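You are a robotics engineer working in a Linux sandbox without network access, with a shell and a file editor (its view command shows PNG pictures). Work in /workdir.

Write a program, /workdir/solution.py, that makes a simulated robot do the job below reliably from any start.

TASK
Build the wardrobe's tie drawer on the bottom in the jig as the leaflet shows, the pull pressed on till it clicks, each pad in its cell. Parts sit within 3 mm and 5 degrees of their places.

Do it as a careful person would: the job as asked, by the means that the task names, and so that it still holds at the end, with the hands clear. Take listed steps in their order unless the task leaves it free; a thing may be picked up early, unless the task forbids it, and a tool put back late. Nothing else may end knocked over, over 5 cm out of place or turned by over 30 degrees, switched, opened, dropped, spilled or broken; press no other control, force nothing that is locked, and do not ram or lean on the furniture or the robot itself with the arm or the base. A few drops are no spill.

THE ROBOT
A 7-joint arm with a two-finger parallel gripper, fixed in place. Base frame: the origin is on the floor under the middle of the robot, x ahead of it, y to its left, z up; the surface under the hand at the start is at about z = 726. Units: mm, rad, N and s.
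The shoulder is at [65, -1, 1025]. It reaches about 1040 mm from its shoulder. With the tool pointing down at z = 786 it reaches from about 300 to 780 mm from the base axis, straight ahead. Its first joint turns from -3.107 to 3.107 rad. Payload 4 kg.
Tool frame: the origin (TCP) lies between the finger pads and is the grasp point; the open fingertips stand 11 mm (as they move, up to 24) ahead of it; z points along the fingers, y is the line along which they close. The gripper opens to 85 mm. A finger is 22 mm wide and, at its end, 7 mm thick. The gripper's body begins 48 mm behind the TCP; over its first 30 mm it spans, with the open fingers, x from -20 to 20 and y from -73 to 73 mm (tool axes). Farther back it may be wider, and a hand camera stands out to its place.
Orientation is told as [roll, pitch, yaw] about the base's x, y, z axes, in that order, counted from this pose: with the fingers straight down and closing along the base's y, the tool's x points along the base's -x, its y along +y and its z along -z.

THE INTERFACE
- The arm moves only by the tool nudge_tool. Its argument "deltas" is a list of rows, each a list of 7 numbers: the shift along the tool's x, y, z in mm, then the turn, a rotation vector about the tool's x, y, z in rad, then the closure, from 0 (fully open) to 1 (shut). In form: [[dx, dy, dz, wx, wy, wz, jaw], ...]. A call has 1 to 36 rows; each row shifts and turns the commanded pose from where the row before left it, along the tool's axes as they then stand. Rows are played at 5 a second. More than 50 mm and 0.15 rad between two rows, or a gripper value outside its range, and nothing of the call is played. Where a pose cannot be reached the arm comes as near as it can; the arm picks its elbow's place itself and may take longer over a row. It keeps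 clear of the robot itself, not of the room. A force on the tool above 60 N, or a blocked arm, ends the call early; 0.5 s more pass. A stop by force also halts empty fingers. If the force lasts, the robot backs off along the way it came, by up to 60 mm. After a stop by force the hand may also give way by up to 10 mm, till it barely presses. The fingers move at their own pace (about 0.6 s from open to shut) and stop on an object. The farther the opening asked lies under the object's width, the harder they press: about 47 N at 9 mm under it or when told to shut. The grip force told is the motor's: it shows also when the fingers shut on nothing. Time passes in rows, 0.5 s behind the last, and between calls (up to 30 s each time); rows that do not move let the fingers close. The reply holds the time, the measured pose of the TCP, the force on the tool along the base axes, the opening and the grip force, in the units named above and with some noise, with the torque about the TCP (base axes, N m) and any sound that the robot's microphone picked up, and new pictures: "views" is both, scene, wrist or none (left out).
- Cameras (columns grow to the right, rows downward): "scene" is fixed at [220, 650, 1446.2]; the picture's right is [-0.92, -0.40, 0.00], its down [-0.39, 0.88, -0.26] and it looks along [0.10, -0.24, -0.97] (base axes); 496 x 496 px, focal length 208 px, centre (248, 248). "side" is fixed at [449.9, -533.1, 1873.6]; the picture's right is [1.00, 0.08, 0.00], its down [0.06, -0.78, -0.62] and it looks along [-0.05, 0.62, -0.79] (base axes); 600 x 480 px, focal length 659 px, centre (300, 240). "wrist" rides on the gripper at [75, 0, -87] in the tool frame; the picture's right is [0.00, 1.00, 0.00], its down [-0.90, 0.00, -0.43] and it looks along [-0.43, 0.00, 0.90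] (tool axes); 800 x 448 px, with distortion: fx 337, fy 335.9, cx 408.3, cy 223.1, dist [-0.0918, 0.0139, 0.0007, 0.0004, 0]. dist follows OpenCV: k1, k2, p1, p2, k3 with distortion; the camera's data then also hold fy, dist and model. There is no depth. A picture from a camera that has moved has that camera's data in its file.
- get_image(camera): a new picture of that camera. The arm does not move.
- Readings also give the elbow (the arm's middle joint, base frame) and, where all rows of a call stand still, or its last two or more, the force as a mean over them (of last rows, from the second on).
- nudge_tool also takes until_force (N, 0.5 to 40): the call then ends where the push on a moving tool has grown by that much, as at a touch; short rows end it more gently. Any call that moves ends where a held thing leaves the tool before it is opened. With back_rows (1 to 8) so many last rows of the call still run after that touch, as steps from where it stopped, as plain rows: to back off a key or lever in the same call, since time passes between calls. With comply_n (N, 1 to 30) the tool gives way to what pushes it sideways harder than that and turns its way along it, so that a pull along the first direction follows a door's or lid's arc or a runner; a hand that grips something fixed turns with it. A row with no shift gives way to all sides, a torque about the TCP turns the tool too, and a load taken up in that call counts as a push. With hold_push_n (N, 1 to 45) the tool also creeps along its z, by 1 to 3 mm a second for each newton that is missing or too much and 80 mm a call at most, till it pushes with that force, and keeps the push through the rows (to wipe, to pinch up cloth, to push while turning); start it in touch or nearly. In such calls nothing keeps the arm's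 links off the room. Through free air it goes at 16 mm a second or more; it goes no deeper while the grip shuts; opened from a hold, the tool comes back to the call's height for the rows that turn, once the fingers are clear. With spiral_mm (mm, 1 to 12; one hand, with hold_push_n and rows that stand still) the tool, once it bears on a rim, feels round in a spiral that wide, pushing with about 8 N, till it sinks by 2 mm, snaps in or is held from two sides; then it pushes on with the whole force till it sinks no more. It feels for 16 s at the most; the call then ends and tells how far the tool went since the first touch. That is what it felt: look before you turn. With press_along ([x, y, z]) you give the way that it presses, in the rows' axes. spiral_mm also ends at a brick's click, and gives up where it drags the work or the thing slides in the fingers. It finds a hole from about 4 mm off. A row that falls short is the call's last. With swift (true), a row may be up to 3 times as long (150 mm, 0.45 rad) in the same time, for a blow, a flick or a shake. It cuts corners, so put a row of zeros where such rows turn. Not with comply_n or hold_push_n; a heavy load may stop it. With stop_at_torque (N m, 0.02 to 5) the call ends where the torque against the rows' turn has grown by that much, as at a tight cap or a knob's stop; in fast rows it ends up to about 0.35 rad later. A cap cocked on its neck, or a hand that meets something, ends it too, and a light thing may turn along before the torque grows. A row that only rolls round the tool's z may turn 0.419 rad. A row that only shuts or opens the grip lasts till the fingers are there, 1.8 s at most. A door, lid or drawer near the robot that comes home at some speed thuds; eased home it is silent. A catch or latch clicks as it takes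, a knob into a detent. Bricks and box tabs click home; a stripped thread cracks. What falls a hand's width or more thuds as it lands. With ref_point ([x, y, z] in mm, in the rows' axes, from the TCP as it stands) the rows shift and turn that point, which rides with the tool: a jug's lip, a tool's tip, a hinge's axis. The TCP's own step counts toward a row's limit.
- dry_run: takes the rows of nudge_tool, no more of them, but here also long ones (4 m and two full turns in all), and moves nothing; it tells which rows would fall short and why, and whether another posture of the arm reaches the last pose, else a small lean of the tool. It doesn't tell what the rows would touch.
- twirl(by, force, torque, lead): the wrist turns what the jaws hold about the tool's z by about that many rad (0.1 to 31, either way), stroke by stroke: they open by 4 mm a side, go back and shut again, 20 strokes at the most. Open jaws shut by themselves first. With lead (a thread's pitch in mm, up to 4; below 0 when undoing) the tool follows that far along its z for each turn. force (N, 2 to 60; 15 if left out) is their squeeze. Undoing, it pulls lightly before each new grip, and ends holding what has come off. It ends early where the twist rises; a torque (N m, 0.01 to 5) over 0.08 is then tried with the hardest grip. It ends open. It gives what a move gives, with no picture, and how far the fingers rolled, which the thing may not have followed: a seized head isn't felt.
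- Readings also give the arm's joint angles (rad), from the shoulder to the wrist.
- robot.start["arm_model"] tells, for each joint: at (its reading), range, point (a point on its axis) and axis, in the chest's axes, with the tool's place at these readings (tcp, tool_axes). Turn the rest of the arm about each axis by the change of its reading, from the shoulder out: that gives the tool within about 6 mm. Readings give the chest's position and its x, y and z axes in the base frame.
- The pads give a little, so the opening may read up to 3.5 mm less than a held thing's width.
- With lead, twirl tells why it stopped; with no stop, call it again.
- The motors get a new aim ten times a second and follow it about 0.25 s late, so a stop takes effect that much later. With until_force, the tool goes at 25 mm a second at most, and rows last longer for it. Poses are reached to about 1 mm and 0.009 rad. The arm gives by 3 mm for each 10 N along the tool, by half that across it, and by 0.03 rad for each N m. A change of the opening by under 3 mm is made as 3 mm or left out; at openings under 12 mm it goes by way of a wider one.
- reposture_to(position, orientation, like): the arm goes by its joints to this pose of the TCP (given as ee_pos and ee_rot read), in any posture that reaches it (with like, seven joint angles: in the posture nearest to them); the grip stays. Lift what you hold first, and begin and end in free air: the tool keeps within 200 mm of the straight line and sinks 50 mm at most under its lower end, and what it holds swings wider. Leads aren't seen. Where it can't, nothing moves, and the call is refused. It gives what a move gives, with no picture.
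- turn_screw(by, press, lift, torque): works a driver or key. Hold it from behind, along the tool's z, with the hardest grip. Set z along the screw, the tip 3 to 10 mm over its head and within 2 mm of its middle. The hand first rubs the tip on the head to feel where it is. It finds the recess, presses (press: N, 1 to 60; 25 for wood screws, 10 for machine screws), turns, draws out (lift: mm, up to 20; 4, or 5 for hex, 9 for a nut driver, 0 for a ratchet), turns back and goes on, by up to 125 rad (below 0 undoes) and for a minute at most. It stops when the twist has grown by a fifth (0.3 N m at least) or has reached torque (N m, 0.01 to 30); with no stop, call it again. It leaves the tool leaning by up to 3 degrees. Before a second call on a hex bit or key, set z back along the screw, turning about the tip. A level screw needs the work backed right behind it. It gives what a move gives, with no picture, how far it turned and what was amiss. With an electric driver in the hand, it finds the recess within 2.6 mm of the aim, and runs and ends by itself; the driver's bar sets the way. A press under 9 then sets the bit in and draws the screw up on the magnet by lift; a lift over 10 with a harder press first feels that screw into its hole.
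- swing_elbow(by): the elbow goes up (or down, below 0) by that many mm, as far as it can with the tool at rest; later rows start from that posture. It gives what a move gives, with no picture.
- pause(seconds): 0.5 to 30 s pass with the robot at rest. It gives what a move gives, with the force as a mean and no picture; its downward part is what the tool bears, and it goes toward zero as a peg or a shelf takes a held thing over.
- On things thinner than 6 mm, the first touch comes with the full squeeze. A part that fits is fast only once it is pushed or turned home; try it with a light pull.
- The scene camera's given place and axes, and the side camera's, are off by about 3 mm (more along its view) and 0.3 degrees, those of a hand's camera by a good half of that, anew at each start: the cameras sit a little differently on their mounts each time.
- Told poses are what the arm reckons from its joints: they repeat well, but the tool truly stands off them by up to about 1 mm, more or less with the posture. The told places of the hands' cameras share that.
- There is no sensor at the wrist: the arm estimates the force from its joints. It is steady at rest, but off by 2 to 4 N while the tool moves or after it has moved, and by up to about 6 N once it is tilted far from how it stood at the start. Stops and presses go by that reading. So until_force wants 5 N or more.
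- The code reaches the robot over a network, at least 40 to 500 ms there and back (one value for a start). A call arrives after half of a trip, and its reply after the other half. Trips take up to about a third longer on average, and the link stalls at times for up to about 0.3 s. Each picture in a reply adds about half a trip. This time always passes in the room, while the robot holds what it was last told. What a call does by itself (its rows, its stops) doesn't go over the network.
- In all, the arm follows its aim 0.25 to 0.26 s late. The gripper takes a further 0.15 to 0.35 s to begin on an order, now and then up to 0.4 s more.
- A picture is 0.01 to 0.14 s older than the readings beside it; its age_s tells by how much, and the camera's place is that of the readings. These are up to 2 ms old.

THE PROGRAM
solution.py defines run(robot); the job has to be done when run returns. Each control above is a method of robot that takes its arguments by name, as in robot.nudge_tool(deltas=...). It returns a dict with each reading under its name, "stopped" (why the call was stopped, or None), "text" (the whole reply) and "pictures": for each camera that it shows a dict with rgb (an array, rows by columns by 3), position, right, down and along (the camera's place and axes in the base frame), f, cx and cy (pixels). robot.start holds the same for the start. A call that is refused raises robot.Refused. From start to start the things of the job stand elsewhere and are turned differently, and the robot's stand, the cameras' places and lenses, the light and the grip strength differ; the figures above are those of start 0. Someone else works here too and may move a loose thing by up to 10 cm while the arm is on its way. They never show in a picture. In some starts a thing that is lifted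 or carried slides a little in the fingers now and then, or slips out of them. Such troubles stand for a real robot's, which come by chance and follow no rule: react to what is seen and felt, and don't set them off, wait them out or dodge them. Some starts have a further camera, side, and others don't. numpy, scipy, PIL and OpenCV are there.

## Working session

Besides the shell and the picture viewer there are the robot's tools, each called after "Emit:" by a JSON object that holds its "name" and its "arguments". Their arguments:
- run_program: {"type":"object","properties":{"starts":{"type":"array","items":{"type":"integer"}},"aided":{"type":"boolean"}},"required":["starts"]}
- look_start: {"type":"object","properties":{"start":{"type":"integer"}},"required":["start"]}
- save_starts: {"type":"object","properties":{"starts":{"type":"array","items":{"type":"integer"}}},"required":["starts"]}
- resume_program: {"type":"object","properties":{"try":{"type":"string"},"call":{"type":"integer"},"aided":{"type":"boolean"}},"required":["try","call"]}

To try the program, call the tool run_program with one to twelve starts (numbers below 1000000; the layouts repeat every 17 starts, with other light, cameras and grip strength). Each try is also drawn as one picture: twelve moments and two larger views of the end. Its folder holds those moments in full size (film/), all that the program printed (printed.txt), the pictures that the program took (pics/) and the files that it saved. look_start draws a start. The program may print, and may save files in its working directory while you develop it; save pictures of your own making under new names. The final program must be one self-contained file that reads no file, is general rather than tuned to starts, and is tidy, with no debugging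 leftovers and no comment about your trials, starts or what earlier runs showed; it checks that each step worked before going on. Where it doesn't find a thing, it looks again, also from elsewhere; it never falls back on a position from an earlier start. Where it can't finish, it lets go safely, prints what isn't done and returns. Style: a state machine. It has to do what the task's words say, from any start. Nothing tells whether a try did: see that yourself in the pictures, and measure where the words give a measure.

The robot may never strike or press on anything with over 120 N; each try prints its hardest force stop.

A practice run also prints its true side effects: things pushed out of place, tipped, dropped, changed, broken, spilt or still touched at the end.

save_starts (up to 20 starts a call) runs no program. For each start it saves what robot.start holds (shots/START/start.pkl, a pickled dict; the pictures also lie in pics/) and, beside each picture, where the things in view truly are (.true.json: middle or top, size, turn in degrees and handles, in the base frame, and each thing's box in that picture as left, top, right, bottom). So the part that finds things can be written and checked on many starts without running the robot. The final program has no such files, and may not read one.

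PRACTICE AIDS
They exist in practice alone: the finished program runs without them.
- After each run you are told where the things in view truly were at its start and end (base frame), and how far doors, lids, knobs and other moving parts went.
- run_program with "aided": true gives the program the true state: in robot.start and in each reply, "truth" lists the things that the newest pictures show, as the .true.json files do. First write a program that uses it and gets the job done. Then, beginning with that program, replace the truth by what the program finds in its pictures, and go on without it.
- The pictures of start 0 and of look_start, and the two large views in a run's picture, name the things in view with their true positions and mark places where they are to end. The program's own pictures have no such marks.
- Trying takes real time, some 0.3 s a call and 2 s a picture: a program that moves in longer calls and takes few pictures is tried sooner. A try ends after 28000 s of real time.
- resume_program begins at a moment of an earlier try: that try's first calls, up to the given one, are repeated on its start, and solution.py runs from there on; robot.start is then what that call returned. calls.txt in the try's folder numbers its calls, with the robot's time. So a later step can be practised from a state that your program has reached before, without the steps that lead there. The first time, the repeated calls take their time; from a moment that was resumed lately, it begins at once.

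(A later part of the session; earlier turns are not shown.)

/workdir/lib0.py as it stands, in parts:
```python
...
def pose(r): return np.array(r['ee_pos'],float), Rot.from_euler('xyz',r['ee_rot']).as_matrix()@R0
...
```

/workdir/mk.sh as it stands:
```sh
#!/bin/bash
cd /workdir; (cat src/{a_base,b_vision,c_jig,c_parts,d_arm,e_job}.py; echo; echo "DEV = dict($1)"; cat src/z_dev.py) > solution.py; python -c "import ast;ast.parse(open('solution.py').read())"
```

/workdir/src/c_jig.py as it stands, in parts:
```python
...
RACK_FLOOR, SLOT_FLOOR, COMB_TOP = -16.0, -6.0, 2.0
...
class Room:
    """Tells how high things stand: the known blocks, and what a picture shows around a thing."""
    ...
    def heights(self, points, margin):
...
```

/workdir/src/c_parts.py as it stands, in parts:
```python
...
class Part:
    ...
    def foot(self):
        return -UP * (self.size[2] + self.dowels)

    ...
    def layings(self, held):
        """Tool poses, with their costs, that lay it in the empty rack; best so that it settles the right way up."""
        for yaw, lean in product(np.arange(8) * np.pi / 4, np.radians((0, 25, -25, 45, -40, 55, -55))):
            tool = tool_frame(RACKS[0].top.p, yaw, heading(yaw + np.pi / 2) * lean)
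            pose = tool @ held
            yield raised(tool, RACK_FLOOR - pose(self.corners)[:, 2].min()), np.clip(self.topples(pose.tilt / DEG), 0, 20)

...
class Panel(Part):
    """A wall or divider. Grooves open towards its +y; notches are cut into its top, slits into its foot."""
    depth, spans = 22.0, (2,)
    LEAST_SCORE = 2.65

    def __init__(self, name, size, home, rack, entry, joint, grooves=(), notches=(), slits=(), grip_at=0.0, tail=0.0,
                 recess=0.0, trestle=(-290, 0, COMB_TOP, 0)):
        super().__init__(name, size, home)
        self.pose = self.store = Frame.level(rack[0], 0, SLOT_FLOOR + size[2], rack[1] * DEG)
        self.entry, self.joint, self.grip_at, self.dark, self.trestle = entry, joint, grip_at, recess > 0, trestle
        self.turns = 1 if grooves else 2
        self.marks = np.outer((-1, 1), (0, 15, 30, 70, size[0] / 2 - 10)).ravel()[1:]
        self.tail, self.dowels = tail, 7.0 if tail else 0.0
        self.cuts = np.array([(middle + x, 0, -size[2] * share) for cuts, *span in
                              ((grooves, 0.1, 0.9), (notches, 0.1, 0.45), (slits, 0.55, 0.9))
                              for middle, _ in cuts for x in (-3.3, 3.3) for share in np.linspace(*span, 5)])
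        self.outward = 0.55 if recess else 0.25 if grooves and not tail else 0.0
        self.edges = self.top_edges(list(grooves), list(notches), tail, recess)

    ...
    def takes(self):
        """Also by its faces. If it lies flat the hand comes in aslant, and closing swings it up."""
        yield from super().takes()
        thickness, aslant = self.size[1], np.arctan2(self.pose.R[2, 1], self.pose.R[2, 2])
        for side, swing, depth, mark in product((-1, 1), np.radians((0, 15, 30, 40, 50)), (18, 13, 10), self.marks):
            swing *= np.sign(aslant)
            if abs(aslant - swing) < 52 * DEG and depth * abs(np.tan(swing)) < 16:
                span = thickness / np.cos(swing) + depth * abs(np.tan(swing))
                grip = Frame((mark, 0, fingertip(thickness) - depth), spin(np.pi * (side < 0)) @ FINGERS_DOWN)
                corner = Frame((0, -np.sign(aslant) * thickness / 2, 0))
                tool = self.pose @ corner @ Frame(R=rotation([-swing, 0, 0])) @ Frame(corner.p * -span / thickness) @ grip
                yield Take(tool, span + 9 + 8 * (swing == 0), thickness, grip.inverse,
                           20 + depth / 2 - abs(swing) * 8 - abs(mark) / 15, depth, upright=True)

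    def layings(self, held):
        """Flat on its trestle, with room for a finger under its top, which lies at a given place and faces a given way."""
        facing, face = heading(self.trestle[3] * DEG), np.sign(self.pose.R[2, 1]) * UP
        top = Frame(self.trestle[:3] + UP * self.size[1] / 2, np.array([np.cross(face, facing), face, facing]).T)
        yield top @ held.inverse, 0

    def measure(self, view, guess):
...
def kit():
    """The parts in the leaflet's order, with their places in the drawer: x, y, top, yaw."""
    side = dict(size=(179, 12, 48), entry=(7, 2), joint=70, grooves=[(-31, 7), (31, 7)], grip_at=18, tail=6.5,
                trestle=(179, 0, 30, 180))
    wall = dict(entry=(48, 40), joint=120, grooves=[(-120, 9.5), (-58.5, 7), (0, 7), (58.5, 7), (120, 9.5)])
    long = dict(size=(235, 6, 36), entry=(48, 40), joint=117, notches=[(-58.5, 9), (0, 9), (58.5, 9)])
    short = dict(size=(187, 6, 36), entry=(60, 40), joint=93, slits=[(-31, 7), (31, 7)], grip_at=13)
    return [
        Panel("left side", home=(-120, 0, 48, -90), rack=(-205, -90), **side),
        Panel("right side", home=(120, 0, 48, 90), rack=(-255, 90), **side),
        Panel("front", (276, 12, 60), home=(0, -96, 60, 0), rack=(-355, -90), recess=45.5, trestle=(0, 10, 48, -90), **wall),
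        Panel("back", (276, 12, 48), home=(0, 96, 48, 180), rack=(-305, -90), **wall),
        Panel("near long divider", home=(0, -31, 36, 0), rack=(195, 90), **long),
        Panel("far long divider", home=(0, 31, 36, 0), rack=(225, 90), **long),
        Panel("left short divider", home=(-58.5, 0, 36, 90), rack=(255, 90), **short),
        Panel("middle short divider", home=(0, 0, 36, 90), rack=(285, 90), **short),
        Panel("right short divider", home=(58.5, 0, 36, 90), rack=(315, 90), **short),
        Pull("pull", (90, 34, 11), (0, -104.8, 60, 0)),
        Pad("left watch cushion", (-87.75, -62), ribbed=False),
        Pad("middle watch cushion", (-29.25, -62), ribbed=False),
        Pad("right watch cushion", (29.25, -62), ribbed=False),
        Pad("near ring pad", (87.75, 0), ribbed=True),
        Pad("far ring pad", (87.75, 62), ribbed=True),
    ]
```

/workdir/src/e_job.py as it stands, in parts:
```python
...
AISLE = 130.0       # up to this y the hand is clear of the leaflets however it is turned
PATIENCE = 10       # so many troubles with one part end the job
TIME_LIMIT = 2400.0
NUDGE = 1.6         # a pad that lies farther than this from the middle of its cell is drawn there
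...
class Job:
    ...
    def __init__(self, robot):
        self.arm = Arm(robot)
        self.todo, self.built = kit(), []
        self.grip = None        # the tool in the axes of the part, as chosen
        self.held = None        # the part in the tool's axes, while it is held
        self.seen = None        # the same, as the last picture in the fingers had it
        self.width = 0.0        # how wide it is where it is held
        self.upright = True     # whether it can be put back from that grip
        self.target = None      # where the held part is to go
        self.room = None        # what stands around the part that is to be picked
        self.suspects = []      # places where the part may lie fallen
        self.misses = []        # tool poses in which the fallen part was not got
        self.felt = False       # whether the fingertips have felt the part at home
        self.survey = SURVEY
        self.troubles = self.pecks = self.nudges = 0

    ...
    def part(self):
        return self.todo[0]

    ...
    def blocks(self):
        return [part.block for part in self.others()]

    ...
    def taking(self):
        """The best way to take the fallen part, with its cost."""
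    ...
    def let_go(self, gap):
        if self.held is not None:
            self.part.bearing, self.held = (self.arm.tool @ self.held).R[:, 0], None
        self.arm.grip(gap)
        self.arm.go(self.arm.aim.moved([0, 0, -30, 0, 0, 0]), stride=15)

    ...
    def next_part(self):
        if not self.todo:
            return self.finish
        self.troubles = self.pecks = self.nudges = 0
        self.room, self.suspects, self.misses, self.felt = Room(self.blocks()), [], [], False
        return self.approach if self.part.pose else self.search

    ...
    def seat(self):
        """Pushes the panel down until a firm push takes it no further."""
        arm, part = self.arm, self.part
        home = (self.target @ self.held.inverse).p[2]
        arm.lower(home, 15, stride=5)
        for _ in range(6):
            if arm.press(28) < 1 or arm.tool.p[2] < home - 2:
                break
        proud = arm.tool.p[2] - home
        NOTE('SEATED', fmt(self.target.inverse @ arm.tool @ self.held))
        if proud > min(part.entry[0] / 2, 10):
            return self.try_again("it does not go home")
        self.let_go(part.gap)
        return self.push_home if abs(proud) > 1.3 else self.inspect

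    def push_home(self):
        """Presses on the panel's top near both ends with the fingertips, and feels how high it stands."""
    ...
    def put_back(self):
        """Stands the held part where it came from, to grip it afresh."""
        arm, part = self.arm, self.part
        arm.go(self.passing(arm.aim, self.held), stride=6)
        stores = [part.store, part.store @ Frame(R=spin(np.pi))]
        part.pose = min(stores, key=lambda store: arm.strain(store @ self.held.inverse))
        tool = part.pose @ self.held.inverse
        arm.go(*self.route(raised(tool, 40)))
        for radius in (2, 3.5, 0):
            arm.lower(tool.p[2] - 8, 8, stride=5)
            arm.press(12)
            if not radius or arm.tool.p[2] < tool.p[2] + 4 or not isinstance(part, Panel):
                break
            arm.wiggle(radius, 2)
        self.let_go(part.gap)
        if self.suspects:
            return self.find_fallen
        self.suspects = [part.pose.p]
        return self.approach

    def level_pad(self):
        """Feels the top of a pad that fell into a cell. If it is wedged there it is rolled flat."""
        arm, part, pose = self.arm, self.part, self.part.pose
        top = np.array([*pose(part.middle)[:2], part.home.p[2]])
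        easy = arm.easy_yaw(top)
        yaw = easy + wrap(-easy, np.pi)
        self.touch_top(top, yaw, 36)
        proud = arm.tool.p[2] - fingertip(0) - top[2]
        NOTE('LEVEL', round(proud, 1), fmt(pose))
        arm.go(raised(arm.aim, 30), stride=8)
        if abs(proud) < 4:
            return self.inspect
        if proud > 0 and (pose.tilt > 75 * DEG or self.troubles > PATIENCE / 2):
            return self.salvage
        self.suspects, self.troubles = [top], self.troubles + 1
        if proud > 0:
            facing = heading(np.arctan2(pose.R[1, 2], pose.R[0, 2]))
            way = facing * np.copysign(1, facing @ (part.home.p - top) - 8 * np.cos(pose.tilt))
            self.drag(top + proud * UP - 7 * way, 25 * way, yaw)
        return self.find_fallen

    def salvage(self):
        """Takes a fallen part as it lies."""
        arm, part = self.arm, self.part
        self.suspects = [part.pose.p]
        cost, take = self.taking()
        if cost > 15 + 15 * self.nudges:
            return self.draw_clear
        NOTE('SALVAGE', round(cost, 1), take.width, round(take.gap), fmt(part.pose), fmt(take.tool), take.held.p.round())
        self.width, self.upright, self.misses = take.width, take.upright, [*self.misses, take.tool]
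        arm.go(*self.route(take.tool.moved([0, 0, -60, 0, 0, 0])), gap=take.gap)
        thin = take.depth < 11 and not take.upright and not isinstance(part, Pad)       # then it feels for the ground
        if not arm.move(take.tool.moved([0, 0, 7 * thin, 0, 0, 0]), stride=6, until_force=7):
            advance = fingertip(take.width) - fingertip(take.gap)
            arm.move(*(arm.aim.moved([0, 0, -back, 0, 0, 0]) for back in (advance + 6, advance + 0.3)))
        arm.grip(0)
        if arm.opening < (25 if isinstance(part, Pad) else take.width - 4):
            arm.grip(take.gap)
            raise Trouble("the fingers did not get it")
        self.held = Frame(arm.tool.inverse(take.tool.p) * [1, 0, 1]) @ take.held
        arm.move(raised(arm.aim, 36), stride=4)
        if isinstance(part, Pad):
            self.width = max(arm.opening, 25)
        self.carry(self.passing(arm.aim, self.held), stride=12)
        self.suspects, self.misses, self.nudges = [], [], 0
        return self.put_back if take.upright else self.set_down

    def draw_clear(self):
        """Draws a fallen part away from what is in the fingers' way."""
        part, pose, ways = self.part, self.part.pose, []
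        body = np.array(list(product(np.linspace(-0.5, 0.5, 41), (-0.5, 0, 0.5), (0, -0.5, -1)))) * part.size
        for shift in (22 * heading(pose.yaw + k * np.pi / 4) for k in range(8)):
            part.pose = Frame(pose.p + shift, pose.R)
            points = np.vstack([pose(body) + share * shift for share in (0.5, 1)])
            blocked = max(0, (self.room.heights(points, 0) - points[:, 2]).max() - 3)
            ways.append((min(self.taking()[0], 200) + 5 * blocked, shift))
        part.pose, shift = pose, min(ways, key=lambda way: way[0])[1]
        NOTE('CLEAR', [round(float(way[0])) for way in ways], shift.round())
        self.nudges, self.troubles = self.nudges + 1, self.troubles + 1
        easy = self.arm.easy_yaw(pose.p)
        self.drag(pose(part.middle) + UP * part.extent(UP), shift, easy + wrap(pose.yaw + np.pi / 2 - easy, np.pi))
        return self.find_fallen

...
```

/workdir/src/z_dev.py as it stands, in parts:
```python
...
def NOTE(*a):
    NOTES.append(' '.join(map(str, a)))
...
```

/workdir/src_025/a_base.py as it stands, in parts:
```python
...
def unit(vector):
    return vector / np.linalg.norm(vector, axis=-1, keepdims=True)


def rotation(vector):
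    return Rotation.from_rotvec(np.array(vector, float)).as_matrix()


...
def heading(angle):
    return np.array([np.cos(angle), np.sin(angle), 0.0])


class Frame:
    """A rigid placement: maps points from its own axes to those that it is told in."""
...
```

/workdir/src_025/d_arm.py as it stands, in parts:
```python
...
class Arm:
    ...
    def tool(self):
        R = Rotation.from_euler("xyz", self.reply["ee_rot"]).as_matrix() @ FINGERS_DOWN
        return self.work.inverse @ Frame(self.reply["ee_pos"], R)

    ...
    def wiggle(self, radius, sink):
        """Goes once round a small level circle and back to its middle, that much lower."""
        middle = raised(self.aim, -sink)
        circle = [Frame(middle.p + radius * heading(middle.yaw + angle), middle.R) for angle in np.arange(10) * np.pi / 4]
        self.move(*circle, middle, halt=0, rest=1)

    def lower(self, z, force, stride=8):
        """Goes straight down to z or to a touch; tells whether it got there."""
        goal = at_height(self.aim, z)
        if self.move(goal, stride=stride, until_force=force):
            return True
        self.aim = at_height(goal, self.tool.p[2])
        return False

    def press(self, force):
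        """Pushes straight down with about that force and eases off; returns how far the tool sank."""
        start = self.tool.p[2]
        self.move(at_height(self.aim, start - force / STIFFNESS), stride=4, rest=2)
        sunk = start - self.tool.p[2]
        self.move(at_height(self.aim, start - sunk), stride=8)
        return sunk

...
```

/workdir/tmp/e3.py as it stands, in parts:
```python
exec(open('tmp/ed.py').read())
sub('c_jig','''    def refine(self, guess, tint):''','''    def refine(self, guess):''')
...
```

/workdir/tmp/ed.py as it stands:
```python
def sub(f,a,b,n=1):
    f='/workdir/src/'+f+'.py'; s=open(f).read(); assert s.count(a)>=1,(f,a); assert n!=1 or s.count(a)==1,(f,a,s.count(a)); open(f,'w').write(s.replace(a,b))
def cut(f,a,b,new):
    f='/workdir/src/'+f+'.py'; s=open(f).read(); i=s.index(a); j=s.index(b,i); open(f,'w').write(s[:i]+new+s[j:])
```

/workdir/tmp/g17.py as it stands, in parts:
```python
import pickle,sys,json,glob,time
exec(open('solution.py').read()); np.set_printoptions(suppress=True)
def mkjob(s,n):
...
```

```bash
cd /workdir; cat > tmp/e60.py <<'EOF'
exec(open('tmp/ed.py').read())
sub('c_parts','''        Panel("front", (276, 12, 60), home=(0, -96, 60, 0), rack=(-355, -90), recess=45.5, trestle=(0, 10, 48, -90), **wall),
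        Panel("back", (276, 12, 48), home=(0, 96, 48, 180), rack=(-305, -90), **wall),
''','''        Panel("back", (276, 12, 48), home=(0, 96, 48, 180), rack=(-305, -90), trestle=(-275, 0, COMB_TOP, 0), **wall),
        Panel("front", (276, 12, 60), home=(0, -96, 60, 0), rack=(-355, -90), recess=45.5, **wall),
''')
sub('c_parts','''(18, 13, 10), self.marks):''','''(18, 13, 10), self.marks[:-2]):''')
sub('c_parts','''self.marks = np.outer((-1, 1), (0, 15, 30, 70, size[0] / 2 - 10)).ravel()[1:]''','''self.marks = np.outer((0, 15, 30, 70, size[0] / 2 - 10), (-1, 1)).ravel()[1:]''')
sub('c_parts','''        yield top @ held.inverse, 0
''','''        yield top @ held.inverse, 25 * (np.linalg.norm(top.p - self.pose.p) < 20)
''')
sub('c_parts','''"""Flat on its trestle, with room for a finger under its top, which lies at a given place and faces a given way."""''',
'''"""Flat on its trestle, with room for a finger under its top; that gains little if it lies there already."""''')
sub('c_parts','''    """A wall or divider. Grooves open towards its +y; notches are cut into its top, slits into its foot."""''',
'''    """A wall or divider. Grooves open towards its +y; notches are cut into its top, slits into its foot.
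    Its trestle is where it can be laid flat after a fall: the place of its top, and the way that the top faces."""''')
cut('e_job','''        for radius in (2, 3.5, 0):
            arm.lower(tool.p[2] - 8''','''        self.let_go(part.gap)
        if self.suspects:
            return self.find_fallen
        self.suspects = [part.pose.p]''','''        arm.lower(tool.p[2] - 12, 8, stride=5)
        touch = arm.tool.p[2]
        for radius in (2, 3.5) * isinstance(part, Panel):       # it may stand on the comb, beside its slot
            if arm.tool.p[2] > touch - 4:
                arm.wiggle(radius, 2)
                arm.lower(tool.p[2] - 12, 8, stride=5)
        arm.press(12)
        NOTE('PUT', round(touch - tool.p[2], 1), round(arm.tool.p[2] - tool.p[2], 1))
''')
cut('e_job','''        for shift in (22 * heading(pose.yaw + k''','''        self.nudges, self.troubles = self.nudges + 1''','''        failed = [unit(shift) for place, shift in self.drags if np.linalg.norm(place - pose(part.middle)) < 8]
        for length, k in [*product([22], range(8)), (45, 0), (45, 4)]:
            shift = length * heading(pose.yaw + k * np.pi / 4)
            part.pose = Frame(pose.p + shift, pose.R)
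            points = np.vstack([pose(body) + share * shift for share in (0.5, 1)])
            blocked = max(0, (self.room.heights(points, 0) - points[:, 2]).max() - 3)
            tried = sum(unit(shift) @ way > 0.6 for way in failed)
            ways.append((min(self.taking()[0], 200) + 5 * blocked + 200 * tried + length / 10, shift))
        part.pose, shift = pose, min(ways, key=lambda way: way[0])[1]
        NOTE('CLEAR', [round(float(way[0])) for way in ways], shift.round())
        self.drags.append((pose(part.middle), shift))
''')
sub('e_job','''        self.felt = False       # whether''','''        self.drags = []         # where it lay when it was drawn, and which way
        self.felt = False       # whether''')
sub('e_job','''self.room, self.suspects, self.misses, self.felt = Room(self.blocks()), [], [], False''','''self.room, self.suspects, self.misses, self.drags, self.felt = Room(self.blocks()), [], [], [], False''')
sub('e_job','''self.suspects, self.misses, self.nudges = [], [], 0''','''self.suspects, self.misses, self.drags, self.nudges = [], [], [], 0''')
sub('e_job','PATIENCE = 10 ','PATIENCE = 16 ')
sub('e_job','TIME_LIMIT = 2400.0','TIME_LIMIT = 3600.0')
sub('e_job','self.troubles > PATIENCE / 2','self.troubles > PATIENCE / 3')
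EOF
cp -r src src_029pre; python tmp/e60.py; ./mk.sh ""; cat > tmp/h9.py <<'EOF'
exec(open('tmp/g17.py').read().split("if __name__")[0])
for n in (0,1,2,3,4,6):
  out=''
  for s in range(17):
    job=mkjob(s,n); p=job.part; job.room=Room(job.blocks())
    res=[]
    for sg in (1,-1):
        p.pose=Frame(R=rotation([sg*np.pi/2,0,0])); p.pose=next(p.layings(Frame()))[0]
        c,k=job.taking(); res.append('%d%s'%(c,'' if k and k.upright else 'W'))
    out+=' '+'/'.join(res)
  print(p.name,out,flush=True)
EOF
time python tmp/h9.py
```

```text
left side  -11/-11 -11/-11 -11/-11 -11/-11 -11/-11 -11/-11 -11/-11 -11/-11 -11/-11 -11/-11 -11/-11 -11/-11 -11/-11 -11/-11 -11/-11 -11/-11 -11/-11
right side  -11/-11 -11/-11 -11/-11 -11/-11 -11/-11 -11/-11 -11/-11 -11/-11 -11/-11 -11/-11 -11/-11 -11/-11 -11/-11 -11/-11 -11/-11 -11/-11 -11/-11
back  -13/-13 -13/-13 -13/-13 -13/-13 -13/-13 -13/-13 -13/-13 -13/-13 -13/-13 -13/-13 -13/-13 -13/-13 -13/-13 -13/-13 -13/-13 -13/-13 -13/-13
front  -13/-13 -13/-13 -13/-13 -13/-13 -13/-13 -13/-13 -13/-13 -13/-13 -13/-13 -13/-13 -13/-13 -13/-13 -13/-13 -13/-13 -13/-13 -13/-13 -13/-13
near long divider  -13/-13 -13/-13 -13/-13 -13/-13 -13/-13 -13/-13 -13/-13 -13/-13 -13/-13 -13/-13 -13/-13 -13/-13 -13/-13 -13/-13 -13/-13 -13/-13 -13/-13
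left short divider  -13/-13 -13/-13 -13/-13 -13/-13 -13/-13 -13/-13 -13/-13 -13/-13 -13/-13 -13/-13 -13/-13 -13/-13 -13/-13 -13/-13 -13/-13 -13/-13 -13/-13
real	2m13.476s
user	2m12.742s
sys	0m0.286s
```

```bash
cd /workdir; ./mk.sh "drop={'Panel':0.5},until=4"; cat tmp/show.sh
```

```text
#!/bin/bash
# show.sh RUN PATTERN N : the notes from PATTERN on, without the looking round
awk "/$2/{f=1} f" runs/$1/notes.txt | sed 's/off \[[^]]*\]//; s/M \[[^]]*\]//; s/J \[[^]]*\]//; s/  */ /g; s/stopped in row/stop/' | cut -c1-140 | awk '/## find_fallen/{s=1} /^FALLEN/{s=0} /## search/{s=1; print} /^TROUBLE|## approach/{s=0} !s' | grep -v "^HOME.*\[0. 0.\]" | head -$3
```

Emit:
{"name": "run_program", "arguments": {"starts": [126,127,128,129,130,131,135,136], "aided": true}}

```text
start 126: the program ran to its end; ended at 266 s after 156 calls; force stops 0; side effects: none; picture: runs/029_start126/film.png
truly, at the start (base frame, mm): drawer side middle [251.0, 548.0, 755.0], turned -45.0 degrees; drawer side middle [216.0, 583.0, 755.0], turned 135.0 degrees; beech drawer back middle [180.0, 619.0, 759.0], turned -135.0 degrees; walnut drawer front middle [145.0, 654.0, 765.0], turned -135.0 degrees; long divider middle [534.0, 265.0, 753.0], turned 45.0 degrees; long divider middle [555.0, 244.0, 753.0], turned 45.0 degrees; short divider middle [576.0, 223.0, 753.0], turned 45.0 degrees; short divider middle [598.0, 202.0, 753.0], turned 45.0 degrees; short divider middle [619.0, 180.0, 753.0], turned 45.0 degrees; watch cushion middle [659.0, 115.0, 737.0], turned 135.0 degrees; watch cushion middle [569.0, 43.0, 737.0], turned 174.0 degrees; watch cushion middle [673.0, 377.0, 737.0], turned -24.0 degrees; ring pad middle [773.0, 193.0, 735.0], turned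 44.0 degrees; ring pad middle [796.0, 388.0, 735.0], turned 13.0 degrees; edge pull middle [445.0, 594.0, 725.0], turned 7.0 degrees; drawer bottom middle [396.0, 403.0, 736.0], turned -45.0 degrees
truly, at the end (base frame, mm): drawer side middle [311.0, 487.0, 761.0], turned -45.0 degrees; drawer side middle [481.0, 318.0, 761.0], turned 135.0 degrees; beech drawer back middle [464.0, 471.0, 765.0], turned 135.0 degrees; walnut drawer front middle [328.0, 335.0, 771.0], turned -45.0 degrees; long divider middle [534.0, 265.0, 753.0], turned 45.0 degrees; long divider middle [555.0, 244.0, 753.0], turned 45.0 degrees; short divider middle [576.0, 223.0, 753.0], turned 45.0 degrees; short divider middle [598.0, 202.0, 753.0], turned 45.0 degrees; short divider middle [619.0, 180.0, 753.0], turned 45.0 degrees; watch cushion middle [659.0, 115.0, 737.0], turned 135.0 degrees; watch cushion middle [569.0, 43.0, 737.0], turned 174.0 degrees; watch cushion middle [673.0, 377.0, 737.0], turned -24.0 degrees; ring pad middle [773.0, 193.0, 735.0], turned 44.0 degrees; ring pad middle [796.0, 388.0, 735.0], turned 13.0 degrees; edge pull middle [445.0, 594.0, 725.0], turned 7.0 degrees; drawer bottom middle [396.0, 403.0, 736.0], turned -45.0 degrees
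back: the hand was stopped on its way (forced: the held thing left the tool)
front: the hand was stopped on its way (stopped in row 5: the held thing left the tool; the commanded pose is now the measured one)
stop until

start 127: the program ran to its end; ended at 286 s after 156 calls; force stops 0; side effects: none; picture: runs/029_start127/film.png
truly, at the start (base frame, mm): drawer side middle [415.0, 210.0, 755.0], turned -90.0 degrees; drawer side middle [415.0, 260.0, 755.0], turned 90.0 degrees; beech drawer back middle [415.0, 310.0, 759.0], turned -180.0 degrees; walnut drawer front middle [415.0, 360.0, 765.0], turned -180.0 degrees; long divider middle [415.0, -190.0, 753.0], turned 0.0 degrees; long divider middle [415.0, -220.0, 753.0], turned 0.0 degrees; short divider middle [415.0, -250.0, 753.0], turned 0.0 degrees; short divider middle [415.0, -280.0, 753.0], turned 0.0 degrees; short divider middle [415.0, -310.0, 753.0], turned 0.0 degrees; watch cushion middle [300.0, -417.0, 737.0], turned 37.0 degrees; watch cushion middle [253.0, -122.0, 737.0], turned -40.0 degrees; watch cushion middle [408.0, -428.0, 737.0], turned 81.0 degrees; ring pad middle [579.0, -431.0, 735.0], turned 154.0 degrees; ring pad middle [593.0, 72.0, 735.0], turned 74.0 degrees; edge pull middle [572.0, -294.0, 725.0], turned 46.0 degrees; shelf pin pack middle [315.0, -565.0, 733.0], turned -4.0 degrees
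truly, at the end (base frame, mm): drawer side middle [415.0, 125.0, 761.0], turned -90.0 degrees; drawer side middle [415.0, -115.0, 761.0], turned 90.0 degrees; beech drawer back middle [511.0, 6.0, 765.0], turned 90.0 degrees; walnut drawer front middle [319.0, 4.0, 771.0], turned -90.0 degrees; long divider middle [415.0, -190.0, 753.0], turned 0.0 degrees; long divider middle [415.0, -220.0, 753.0], turned 0.0 degrees; short divider middle [415.0, -250.0, 753.0], turned 0.0 degrees; short divider middle [415.0, -280.0, 753.0], turned 0.0 degrees; short divider middle [415.0, -310.0, 753.0], turned 0.0 degrees; watch cushion middle [300.0, -417.0, 737.0], turned 37.0 degrees; watch cushion middle [253.0, -122.0, 737.0], turned -40.0 degrees; watch cushion middle [408.0, -428.0, 737.0], turned 81.0 degrees; ring pad middle [579.0, -431.0, 735.0], turned 154.0 degrees; ring pad middle [593.0, 72.0, 735.0], turned 74.0 degrees; edge pull middle [572.0, -294.0, 725.0], turned 46.0 degrees; drawer bottom middle [415.0, 5.0, 736.0], turned -90.0 degrees
front: the hand was stopped on its way (forced: the held thing left the tool)
stop until

start 128: the program ran to its end; ended at 1213 s after 564 calls; force stops 0; side effects: none; picture: runs/029_start128/film.png
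truly, at the start (base frame, mm): drawer side middle [465.0, 310.0, 755.0], turned -90.0 degrees; drawer side middle [465.0, 360.0, 755.0], turned 90.0 degrees; beech drawer back middle [518.0, 275.0, 744.0], turned -2.0 degrees; walnut drawer front middle [465.0, 460.0, 765.0], turned -180.0 degrees; long divider middle [465.0, -90.0, 753.0], turned 0.0 degrees; long divider middle [465.0, -120.0, 753.0], turned 0.0 degrees; short divider middle [465.0, -150.0, 753.0], turned 0.0 degrees; short divider middle [465.0, -180.0, 753.0], turned 0.0 degrees; short divider middle [465.0, -210.0, 753.0], turned 0.0 degrees; watch cushion middle [357.0, -315.0, 737.0], turned -82.0 degrees; watch cushion middle [473.0, -333.0, 737.0], turned -176.0 degrees; watch cushion middle [625.0, -178.0, 737.0], turned -170.0 degrees; ring pad middle [611.0, -355.0, 735.0], turned 154.0 degrees; ring pad middle [643.0, 27.0, 735.0], turned 63.0 degrees; edge pull middle [635.0, 183.0, 725.0], turned 75.0 degrees; drawer bottom middle [465.0, 105.0, 736.0], turned -90.0 degrees
truly, at the end (base frame, mm): drawer side middle [586.0, 370.0, 756.0], turned 180.0 degrees; drawer side middle [345.0, 368.0, 749.0], turned 0.0 degrees; beech drawer back middle [465.0, 271.0, 744.0], turned 0.0 degrees; walnut drawer front middle [465.0, 425.0, 783.0], turned 2.0 degrees; long divider middle [465.0, -90.0, 753.0], turned 0.0 degrees; long divider middle [465.0, -120.0, 753.0], turned 0.0 degrees; short divider middle [465.0, -150.0, 753.0], turned 0.0 degrees; short divider middle [465.0, -180.0, 753.0], turned 0.0 degrees; short divider middle [465.0, -210.0, 753.0], turned 0.0 degrees; watch cushion middle [357.0, -315.0, 737.0], turned -82.0 degrees; watch cushion middle [473.0, -333.0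, 737.0], turned -176.0 degrees; watch cushion middle [625.0, -178.0, 737.0], turned -170.0 degrees; ring pad middle [611.0, -355.0, 735.0], turned 154.0 degrees; ring pad middle [643.0, 27.0, 735.0], turned 63.0 degrees; edge pull middle [635.0, 183.0, 725.0], turned 75.0 degrees; drawer bottom middle [465.0, 106.0, 736.0], turned -90.0 degrees
left side: the hand was stopped on its way (forced: the held thing left the tool)
left side: the fingers did not get it
right side: the hand was stopped on its way (forced: the held thing left the tool)
right side: the fingers did not get it
right side: the fingers did not get it
front: the hand was stopped on its way (forced: the held thing left the tool)
front: it has slid too far in the fingers
front: the hand met something on its way
front: the hand met something on its way
front: the hand met something on its way
Not done: front, near long divider, far long divider, left short divider, middle short divider, right short divider, pull, left watch cushion, middle watch cushion, right watch cushion, near ring pad, far ring pad, left side

start 129: the program ran to its end; ended at 443 s after 203 calls; force stops 0; side effects: none; picture: runs/029_start129/film.png
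truly, at the start (base frame, mm): drawer side middle [415.0, 260.0, 755.0], turned -90.0 degrees; drawer side middle [415.0, 310.0, 755.0], turned 90.0 degrees; beech drawer back middle [415.0, 360.0, 759.0], turned -180.0 degrees; walnut drawer front middle [415.0, 410.0, 765.0], turned -180.0 degrees; long divider middle [415.0, -140.0, 753.0], turned 0.0 degrees; long divider middle [415.0, -170.0, 753.0], turned 0.0 degrees; short divider middle [415.0, -200.0, 753.0], turned 0.0 degrees; short divider middle [415.0, -230.0, 753.0], turned 0.0 degrees; short divider middle [415.0, -260.0, 753.0], turned 0.0 degrees; watch cushion middle [392.0, -405.0, 737.0], turned -85.0 degrees; watch cushion middle [291.0, -326.0, 737.0], turned -122.0 degrees; watch cushion middle [693.0, -178.0, 737.0], turned -15.0 degrees; ring pad middle [507.0, -340.0, 735.0], turned -138.0 degrees; ring pad middle [590.0, -147.0, 735.0], turned -51.0 degrees; edge pull middle [583.0, 278.0, 725.0], turned -140.0 degrees; shelf pin pack middle [315.0, -515.0, 733.0], turned -4.0 degrees
truly, at the end (base frame, mm): drawer side middle [415.0, 175.0, 761.0], turned -90.0 degrees; drawer side middle [414.0, -65.0, 761.0], turned 90.0 degrees; beech drawer back middle [511.0, 54.0, 765.0], turned 90.0 degrees; walnut drawer front middle [318.0, 56.0, 771.0], turned -90.0 degrees; long divider middle [415.0, -140.0, 753.0], turned 0.0 degrees; long divider middle [415.0, -168.0, 753.0], turned 0.0 degrees; short divider middle [415.0, -200.0, 753.0], turned 0.0 degrees; short divider middle [415.0, -230.0, 753.0], turned 0.0 degrees; short divider middle [415.0, -260.0, 753.0], turned 0.0 degrees; watch cushion middle [392.0, -405.0, 737.0], turned -85.0 degrees; watch cushion middle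 [291.0, -326.0, 737.0], turned -122.0 degrees; watch cushion middle [693.0, -178.0, 737.0], turned -15.0 degrees; ring pad middle [507.0, -340.0, 735.0], turned -138.0 degrees; ring pad middle [590.0, -147.0, 735.0], turned -51.0 degrees; edge pull middle [583.0, 278.0, 725.0], turned -140.0 degrees; drawer bottom middle [415.0, 55.0, 736.0], turned -90.0 degrees
right side: the hand was stopped on its way (forced: the held thing left the tool)
back: the hand was stopped on its way (forced: the held thing left the tool)
stop until

start 130: the program ran to its end; ended at 544 s after 236 calls; force stops 0; side effects: none; picture: runs/029_start130/film.png
truly, at the start (base frame, mm): drawer side middle [145.0, 583.0, 755.0], turned -45.0 degrees; drawer side middle [110.0, 619.0, 755.0], turned 135.0 degrees; beech drawer back middle [74.0, 654.0, 759.0], turned -135.0 degrees; walnut drawer front middle [39.0, 689.0, 765.0], turned -135.0 degrees; long divider middle [428.0, 301.0, 753.0], turned 45.0 degrees; long divider middle [449.0, 279.0, 753.0], turned 45.0 degrees; short divider middle [470.0, 258.0, 753.0], turned 45.0 degrees; short divider middle [491.0, 237.0, 753.0], turned 45.0 degrees; short divider middle [513.0, 216.0, 753.0], turned 45.0 degrees; watch cushion middle [479.0, 65.0, 737.0], turned -141.0 degrees; watch cushion middle [553.0, 167.0, 737.0], turned 96.0 degrees; watch cushion middle [626.0, 355.0, 737.0], turned -42.0 degrees; ring pad middle [590.0, 33.0, 735.0], turned 140.0 degrees; ring pad middle [280.0, 675.0, 735.0], turned -127.0 degrees; edge pull middle [407.0, 565.0, 725.0], turned 81.0 degrees; green wax tin middle [700.0, 49.0, 732.0], turned -45.0 degrees
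truly, at the end (base frame, mm): drawer side middle [205.0, 523.0, 761.0], turned -45.0 degrees; drawer side middle [375.0, 354.0, 761.0], turned 135.0 degrees; beech drawer back middle [358.0, 507.0, 765.0], turned 135.0 degrees; walnut drawer front middle [222.0, 370.0, 771.0], turned -45.0 degrees; long divider middle [428.0, 301.0, 753.0], turned 45.0 degrees; long divider middle [448.0, 281.0, 753.0], turned 45.0 degrees; short divider middle [470.0, 258.0, 753.0], turned 45.0 degrees; short divider middle [491.0, 237.0, 753.0], turned 45.0 degrees; short divider middle [513.0, 216.0, 753.0], turned 45.0 degrees; watch cushion middle [479.0, 65.0, 737.0], turned -141.0 degrees; watch cushion middle [553.0, 167.0, 737.0], turned 96.0 degrees; watch cushion middle [626.0, 355.0, 737.0], turned -42.0 degrees; ring pad middle [590.0, 33.0, 735.0], turned 140.0 degrees; ring pad middle [279.0, 681.0, 735.0], turned -129.0 degrees; edge pull middle [407.0, 565.0, 725.0], turned 81.0 degrees; drawer bottom middle [290.0, 438.0, 736.0], turned -45.0 degrees
right side: the hand was stopped on its way (forced: the held thing left the tool)
back: the hand was stopped on its way (forced: the held thing left the tool)
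front: it has slid too far in the fingers
stop until

start 131: the program ran to its end; ended at 665 s after 298 calls; force stops 0; side effects: none; picture: runs/029_start131/film.png
truly, at the start (base frame, mm): drawer side middle [415.0, 260.0, 755.0], turned -90.0 degrees; drawer side middle [415.0, 310.0, 755.0], turned 90.0 degrees; beech drawer back middle [510.0, 447.0, 744.0], turned 5.0 degrees; walnut drawer front middle [415.0, 410.0, 765.0], turned -180.0 degrees; long divider middle [415.0, -140.0, 753.0], turned 0.0 degrees; long divider middle [415.0, -170.0, 753.0], turned 0.0 degrees; short divider middle [415.0, -200.0, 753.0], turned 0.0 degrees; short divider middle [415.0, -230.0, 753.0], turned 0.0 degrees; short divider middle [415.0, -260.0, 753.0], turned 0.0 degrees; watch cushion middle [274.0, -235.0, 737.0], turned -100.0 degrees; watch cushion middle [405.0, -350.0, 737.0], turned -83.0 degrees; watch cushion middle [507.0, -383.0, 737.0], turned 11.0 degrees; ring pad middle [681.0, -219.0, 735.0], turned -110.0 degrees; ring pad middle [584.0, 71.0, 735.0], turned -31.0 degrees; edge pull middle [563.0, 266.0, 725.0], turned 126.0 degrees; drawer bottom middle [415.0, 55.0, 736.0], turned -90.0 degrees
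truly, at the end (base frame, mm): drawer side middle [415.0, 175.0, 761.0], turned -90.0 degrees; drawer side middle [415.0, -65.0, 761.0], turned 90.0 degrees; beech drawer back middle [511.0, 55.0, 765.0], turned 90.0 degrees; walnut drawer front middle [318.0, 55.0, 771.0], turned -90.0 degrees; long divider middle [415.0, -140.0, 753.0], turned 0.0 degrees; long divider middle [415.0, -168.0, 753.0], turned 0.0 degrees; short divider middle [415.0, -200.0, 753.0], turned 0.0 degrees; short divider middle [415.0, -230.0, 753.0], turned 0.0 degrees; short divider middle [415.0, -260.0, 753.0], turned 0.0 degrees; watch cushion middle [274.0, -235.0, 737.0], turned -100.0 degrees; watch cushion middle [405.0, -350.0, 737.0], turned -83.0 degrees; watch cushion middle [507.0, -383.0, 737.0], turned 11.0 degrees; ring pad middle [681.0, -219.0, 735.0], turned -110.0 degrees; ring pad middle [584.0, 71.0, 735.0], turned -31.0 degrees; edge pull middle [563.0, 266.0, 725.0], turned 126.0 degrees; drawer bottom middle [415.0, 55.0, 736.0], turned -90.0 degrees
left side: the hand was stopped on its way (forced: the held thing left the tool)
right side: the hand was stopped on its way (forced: the held thing left the tool)
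back: the fingers met something
back: the fingers met something
back: the fingers met something
back: the fingers met something
front: the hand was stopped on its way (forced: the held thing left the tool)
stop until

start 135: the program ran to its end; ended at 429 s after 193 calls; force stops 0; side effects: none; picture: runs/029_start135/film.png
truly, at the start (base frame, mm): drawer side middle [180.0, 619.0, 755.0], turned -45.0 degrees; drawer side middle [145.0, 654.0, 755.0], turned 135.0 degrees; beech drawer back middle [5.0, 786.0, 744.0], turned 72.0 degrees; walnut drawer front middle [74.0, 725.0, 765.0], turned -135.0 degrees; long divider middle [463.0, 336.0, 753.0], turned 45.0 degrees; long divider middle [484.0, 315.0, 753.0], turned 45.0 degrees; short divider middle [506.0, 293.0, 753.0], turned 45.0 degrees; short divider middle [527.0, 272.0, 753.0], turned 45.0 degrees; short divider middle [548.0, 251.0, 753.0], turned 45.0 degrees; watch cushion middle [685.0, 308.0, 737.0], turned -60.0 degrees; watch cushion middle [643.0, 221.0, 737.0], turned 124.0 degrees; watch cushion middle [643.0, 420.0, 737.0], turned -136.0 degrees; ring pad middle [576.0, 160.0, 735.0], turned -138.0 degrees; ring pad middle [313.0, 248.0, 735.0], turned 155.0 degrees; edge pull middle [393.0, 675.0, 725.0], turned -21.0 degrees; drawer bottom middle [325.0, 474.0, 736.0], turned -45.0 degrees
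truly, at the end (base frame, mm): drawer side middle [240.0, 559.0, 761.0], turned -45.0 degrees; drawer side middle [410.0, 389.0, 761.0], turned 135.0 degrees; beech drawer back middle [393.0, 542.0, 765.0], turned 135.0 degrees; walnut drawer front middle [257.0, 405.0, 771.0], turned -45.0 degrees; long divider middle [463.0, 336.0, 753.0], turned 45.0 degrees; long divider middle [484.0, 315.0, 753.0], turned 45.0 degrees; short divider middle [506.0, 293.0, 753.0], turned 45.0 degrees; short divider middle [527.0, 272.0, 753.0], turned 45.0 degrees; short divider middle [548.0, 251.0, 753.0], turned 45.0 degrees; watch cushion middle [685.0, 308.0, 737.0], turned -60.0 degrees; watch cushion middle [643.0, 221.0, 737.0], turned 124.0 degrees; watch cushion middle [643.0, 420.0, 737.0], turned -136.0 degrees; ring pad middle [576.0, 160.0, 735.0], turned -138.0 degrees; ring pad middle [313.0, 248.0, 735.0], turned 155.0 degrees; edge pull middle [393.0, 675.0, 725.0], turned -21.0 degrees; drawer bottom middle [325.0, 474.0, 736.0], turned -45.0 degrees
back: the hand was stopped on its way (forced: the held thing left the tool)
back: the fingers did not get it
stop until

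start 136: the program ran to its end; ended at 774 s after 316 calls; force stops 0; side effects: none; picture: runs/029_start136/film.png
truly, at the start (base frame, mm): drawer side middle [145.0, 583.0, 755.0], turned -45.0 degrees; drawer side middle [110.0, 619.0, 755.0], turned 135.0 degrees; beech drawer back middle [260.0, 679.0, 744.0], turned 147.0 degrees; walnut drawer front middle [39.0, 689.0, 765.0], turned -135.0 degrees; long divider middle [428.0, 301.0, 753.0], turned 45.0 degrees; long divider middle [449.0, 279.0, 753.0], turned 45.0 degrees; short divider middle [470.0, 258.0, 753.0], turned 45.0 degrees; short divider middle [491.0, 237.0, 753.0], turned 45.0 degrees; short divider middle [513.0, 216.0, 753.0], turned 45.0 degrees; watch cushion middle [507.0, 12.0, 737.0], turned -122.0 degrees; watch cushion middle [525.0, 105.0, 737.0], turned -6.0 degrees; watch cushion middle [714.0, 248.0, 737.0], turned -123.0 degrees; ring pad middle [726.0, 412.0, 735.0], turned 148.0 degrees; ring pad middle [403.0, 559.0, 735.0], turned 112.0 degrees; edge pull middle [528.0, 388.0, 725.0], turned -153.0 degrees; shelf pin pack middle [622.0, -35.0, 733.0], turned 41.0 degrees
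truly, at the end (base frame, mm): drawer side middle [205.0, 523.0, 761.0], turned -45.0 degrees; drawer side middle [375.0, 353.0, 761.0], turned 135.0 degrees; beech drawer back middle [358.0, 506.0, 765.0], turned 135.0 degrees; walnut drawer front middle [222.0, 370.0, 771.0], turned -45.0 degrees; long divider middle [428.0, 301.0, 753.0], turned 45.0 degrees; long divider middle [448.0, 281.0, 753.0], turned 45.0 degrees; short divider middle [470.0, 258.0, 753.0], turned 45.0 degrees; short divider middle [491.0, 237.0, 753.0], turned 45.0 degrees; short divider middle [513.0, 216.0, 753.0], turned 45.0 degrees; watch cushion middle [507.0, 12.0, 737.0], turned -122.0 degrees; watch cushion middle [525.0, 105.0, 737.0], turned -6.0 degrees; watch cushion middle [714.0, 248.0, 737.0], turned -123.0 degrees; ring pad middle [726.0, 412.0, 735.0], turned 148.0 degrees; ring pad middle [403.0, 559.0, 735.0], turned 112.0 degrees; edge pull middle [528.0, 388.0, 725.0], turned -153.0 degrees; drawer bottom middle [290.0, 438.0, 736.0], turned -45.0 degrees
right side: the hand was stopped on its way (forced: the held thing left the tool)
back: the hand was stopped on its way (forced: the held thing left the tool)
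front: the hand was stopped on its way (forced: the held thing left the tool)
front: the hand was stopped on its way (stopped in row 1: the held thing left the tool; the commanded pose is now the measured one)
stop until
```

```bash
cd /workdir; grep -n "^##\|TROUBLE\|FORCED\|SALVAGE\|CLEAR\|PUT\|candidate\|^HOME\|SITS\|SEATED\|PROUD\|DROP" runs/029_start128/notes.txt | cut -c1-170 | grep -v "## check_grip\|## enter\|## seat\|## grasp\|## recover" | head -150
```

```text
2:## find_jig left side
6:## calibrate left side
22:## next_part left side
23:## approach left side
40:FORCED left side 2 8
42:TROUBLE the hand was stopped on its way (forced: the held thing left the tool)
45:DROP (-166.94 -7.85 139.56 | -0.09 0.36 -90.31)
48:## approach left side
53:## find_fallen left side
63:candidate 3.18 (-171.81 11.91 27.85 | 4.71 -5.15 -92.19)
64:## salvage left side
65:SALVAGE -27.9 12 29 (-171.81 11.91 27.85 | 4.71 -5.15 -92.19) (-172.52 11.96 34.31 | 126.38 121.44 6.46) [0. 0. 6.]
71:TROUBLE the fingers did not get it
76:## find_fallen left side
86:candidate 3.12 (-199.26 -7.67 45.78 | 1.84 2.59 -94.55)
87:## salvage left side
88:SALVAGE -28.8 12 29 (-199.26 -7.67 45.78 | 1.84 2.59 -94.55) (-199.22 -7.99 52.28 | -130.54 -120.53 -2.53) [0. 0. 6.]
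94:## put_back left side
104:PUT -0.1 -0.4
107:## approach left side
153:SEATED (-0.42 -0.13 -0.57 | -0.00 0.23 -0.02)
156:## inspect left side
159:HOME left side (-0.34 0.05 -0.04 | -0.00 0.00 -0.17) [1. 1.]
160:SITS [ 0.05  0.34 -0.04] -0.2
161:## next_part right side
162:## approach right side
179:FORCED right side 4 13
181:TROUBLE the hand was stopped on its way (forced: the held thing left the tool)
184:DROP (-124.87 -9.34 138.02 | 0.14 0.13 90.14)
187:## find_fallen right side
197:candidate 3.11 (-171.04 11.65 26.67 | -2.45 -2.69 87.27)
198:## salvage right side
199:SALVAGE -28.4 12 29 (-171.04 11.65 26.67 | -2.45 -2.69 87.27) (-171.41 11.64 33.16 | 128.61 122.68 3.79) [0. 0. 6.]
205:TROUBLE the fingers did not get it
210:## find_fallen right side
220:candidate 3.21 (-170.75 11.87 28.18 | -5.95 -5.51 87.29)
221:## salvage right side
222:SALVAGE -26.7 12 29 (-170.75 11.87 28.18 | -5.95 -5.51 87.29) (-170.90 26.90 34.60 | 126.10 120.54 7.61) [-15.   0.   6.]
228:TROUBLE the fingers did not get it
233:## find_fallen right side
243:candidate 3.01 (-189.58 -4.13 41.23 | -6.54 5.76 83.40)
244:## salvage right side
245:SALVAGE -28.6 12 29 (-189.58 -4.13 41.23 | -6.54 5.76 83.40) (-189.59 -3.23 47.66 | 129.65 115.81 -8.00) [0. 0. 6.]
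252:## put_back right side
260:PUT 6.6 -0.5
263:## approach right side
315:SEATED (-0.05 0.16 -0.52 | -0.00 -0.17 0.14)
318:## inspect right side
321:HOME left side (-0.18 -0.24 -0.07 | -0.00 -0.00 -0.15) [1. 1.]
322:HOME right side (-0.11 0.19 -0.03 | -0.00 0.00 0.15) [1. 1.]
323:SITS [-0.19 -0.11 -0.03] 0.2
324:## next_part back
325:## approach back
330:## search back
333:candidate 0.64 (-167.74 54.75 27.00 | 0.00 0.00 87.00)
334:candidate 0.45 (-163.89 151.20 27.00 | 0.00 0.00 88.50)
337:candidate 0.95 (-167.35 55.03 27.00 | 0.00 0.00 87.00)
338:candidate 0.5 (-165.79 110.67 27.00 | 0.00 0.00 84.00)
339:candidate 0.47 (-173.58 -46.97 27.00 | 0.00 0.00 90.00)
340:candidate 0.45 (160.97 110.15 27.00 | 0.00 0.00 1.50)
342:## approach back
389:SEATED (0.57 -0.26 -0.48 | -0.11 0.11 0.05)
392:## inspect back
395:HOME left side (0.18 -0.20 -0.09 | -0.00 -0.00 0.34) [0.69 0.87]
396:HOME right side (0.28 0.23 -0.04 | -0.00 0.00 0.37) [0.55 0.99]
397:HOME back (1.16 -0.11 -0.12 | -0.00 -0.00 0.16) [0.88 1.  ]
398:SITS [-1.16  0.11 -0.12] 0.2
399:## next_part front
400:## approach front
417:FORCED front 6 17
419:TROUBLE the hand was stopped on its way (forced: the held thing left the tool)
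422:DROP (-197.51 -30.68 143.45 | -0.03 0.21 -52.51)
425:## find_fallen front
435:candidate 2.97 (-177.80 6.11 6.90 | -80.03 49.26 -49.11)
436:## salvage front
437:SALVAGE -9.5 60 76 (-177.80 6.11 6.90 | -80.03 49.26 -49.11) (-204.55 -7.40 20.97 | -94.28 -153.25 0.18) [ 0. 30. 14.]
443:## set_down front
448:## find_fallen front
458:candidate 3.23 (-289.60 1.11 7.28 | -69.41 69.08 -69.21)
459:## salvage front
460:SALVAGE -13.0 12 36 (-289.60 1.11 7.28 | -69.41 69.08 -69.21) (-289.34 1.12 18.85 | -97.46 -97.72 45.62) [ 0.  0. 12.]
466:## put_back front
474:PUT 3.2 -4.8
477:## approach front
616:TROUBLE it has slid too far in the fingers
619:## put_back front
629:PUT 30.6 29.1
632:## approach front
637:## find_fallen front
648:candidate 3.35 (-356.72 0.35 83.15 | 4.11 2.73 -90.72)
649:## salvage front
650:SALVAGE -28.7 12 29 (-356.72 0.35 83.15 | 4.11 2.73 -90.72) (-356.83 -0.14 89.63 | -126.32 -124.63 -5.72) [0. 0. 6.]
656:## put_back front
666:PUT 29.6 28.4
670:## approach front
675:## find_fallen front
685:candidate 3.36 (-358.36 -3.30 82.70 | 4.93 2.73 -90.37)
686:## salvage front
687:SALVAGE -28.6 12 29 (-358.36 -3.30 82.70 | 4.93 2.73 -90.37) (-358.52 -3.85 89.18 | -125.92 -124.97 -6.87) [0. 0. 6.]
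693:## put_back front
703:PUT 31.4 29.7
706:## approach front
711:## find_fallen front
721:candidate 3.4 (-356.31 -0.75 82.60 | 4.53 3.17 -90.45)
722:## salvage front
723:SALVAGE -28.7 12 29 (-356.31 -0.75 82.60 | 4.53 3.17 -90.45) (-356.41 -1.31 89.08 | -125.74 -124.62 -6.29) [0. 0. 6.]
729:## put_back front
739:PUT 29.6 28.0
742:## approach front
747:## find_fallen front
757:candidate 3.4 (-356.32 -0.61 81.68 | 4.23 3.56 -90.38)
758:## salvage front
759:SALVAGE -28.7 12 29 (-356.32 -0.61 81.68 | 4.23 3.56 -90.38) (-356.37 -1.17 88.16 | -125.42 -124.46 -5.87) [0. 0. 6.]
765:## put_back front
775:PUT 28.8 26.9
778:## approach front
783:## find_fallen front
793:candidate 3.25 (-356.97 -2.82 81.67 | 4.99 3.62 -90.69)
794:## salvage front
795:SALVAGE -28.7 12 29 (-356.97 -2.82 81.67 | 4.99 3.62 -90.69) (-357.07 -3.44 88.14 | -125.71 -124.05 -6.91) [0. 0. 6.]
801:## put_back front
811:PUT 30.2 28.5
814:## approach front
819:## find_fallen front
829:candidate 3.22 (-355.73 -0.83 82.14 | 3.94 4.37 -90.31)
830:## salvage front
831:SALVAGE -28.7 12 29 (-355.73 -0.83 82.14 | 3.94 4.37 -90.31) (-355.70 -1.42 88.61 | -124.85 -124.03 -5.45) [0. 0. 6.]
837:## put_back front
847:PUT 28.9 27.2
850:## approach front
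855:## find_fallen front
865:candidate 3.39 (-355.32 -1.53 80.97 | 4.42 4.51 -90.31)
866:## salvage front
867:SALVAGE -28.8 12 29 (-355.32 -1.53 80.97 | 4.42 4.51 -90.31) (-355.32 -2.18 87.44 | -124.76 -123.91 -6.10) [0. 0. 6.]
873:## put_back front
883:PUT 7.3 7.3
886:## approach front
891:## find_fallen front
901:candidate 3.14 (-356.14 -1.34 61.43 | 0.09 0.41 -90.09)
902:## salvage front
903:SALVAGE -28.9 12 29 (-356.14 -1.34 61.43 | 0.09 0.41 -90.09) (-356.11 -1.38 67.93 | -127.12 -126.91 -0.12) [0. 0. 6.]
909:## put_back front
917:PUT 36.9 23.8
921:## approach front
926:## find_fallen front
936:candidate 3.11 (-361.80 1.52 61.42 | 2.38 -2.12 -90.35)
937:## salvage front
938:SALVAGE -28.4 12 29 (-361.80 1.52 61.42 | 2.38 -2.12 -90.35) (-362.12 1.50 67.91 | 126.32 125.50 3.33) [0. 0. 6.]
944:## put_back front
954:PUT 20.3 12.7
```

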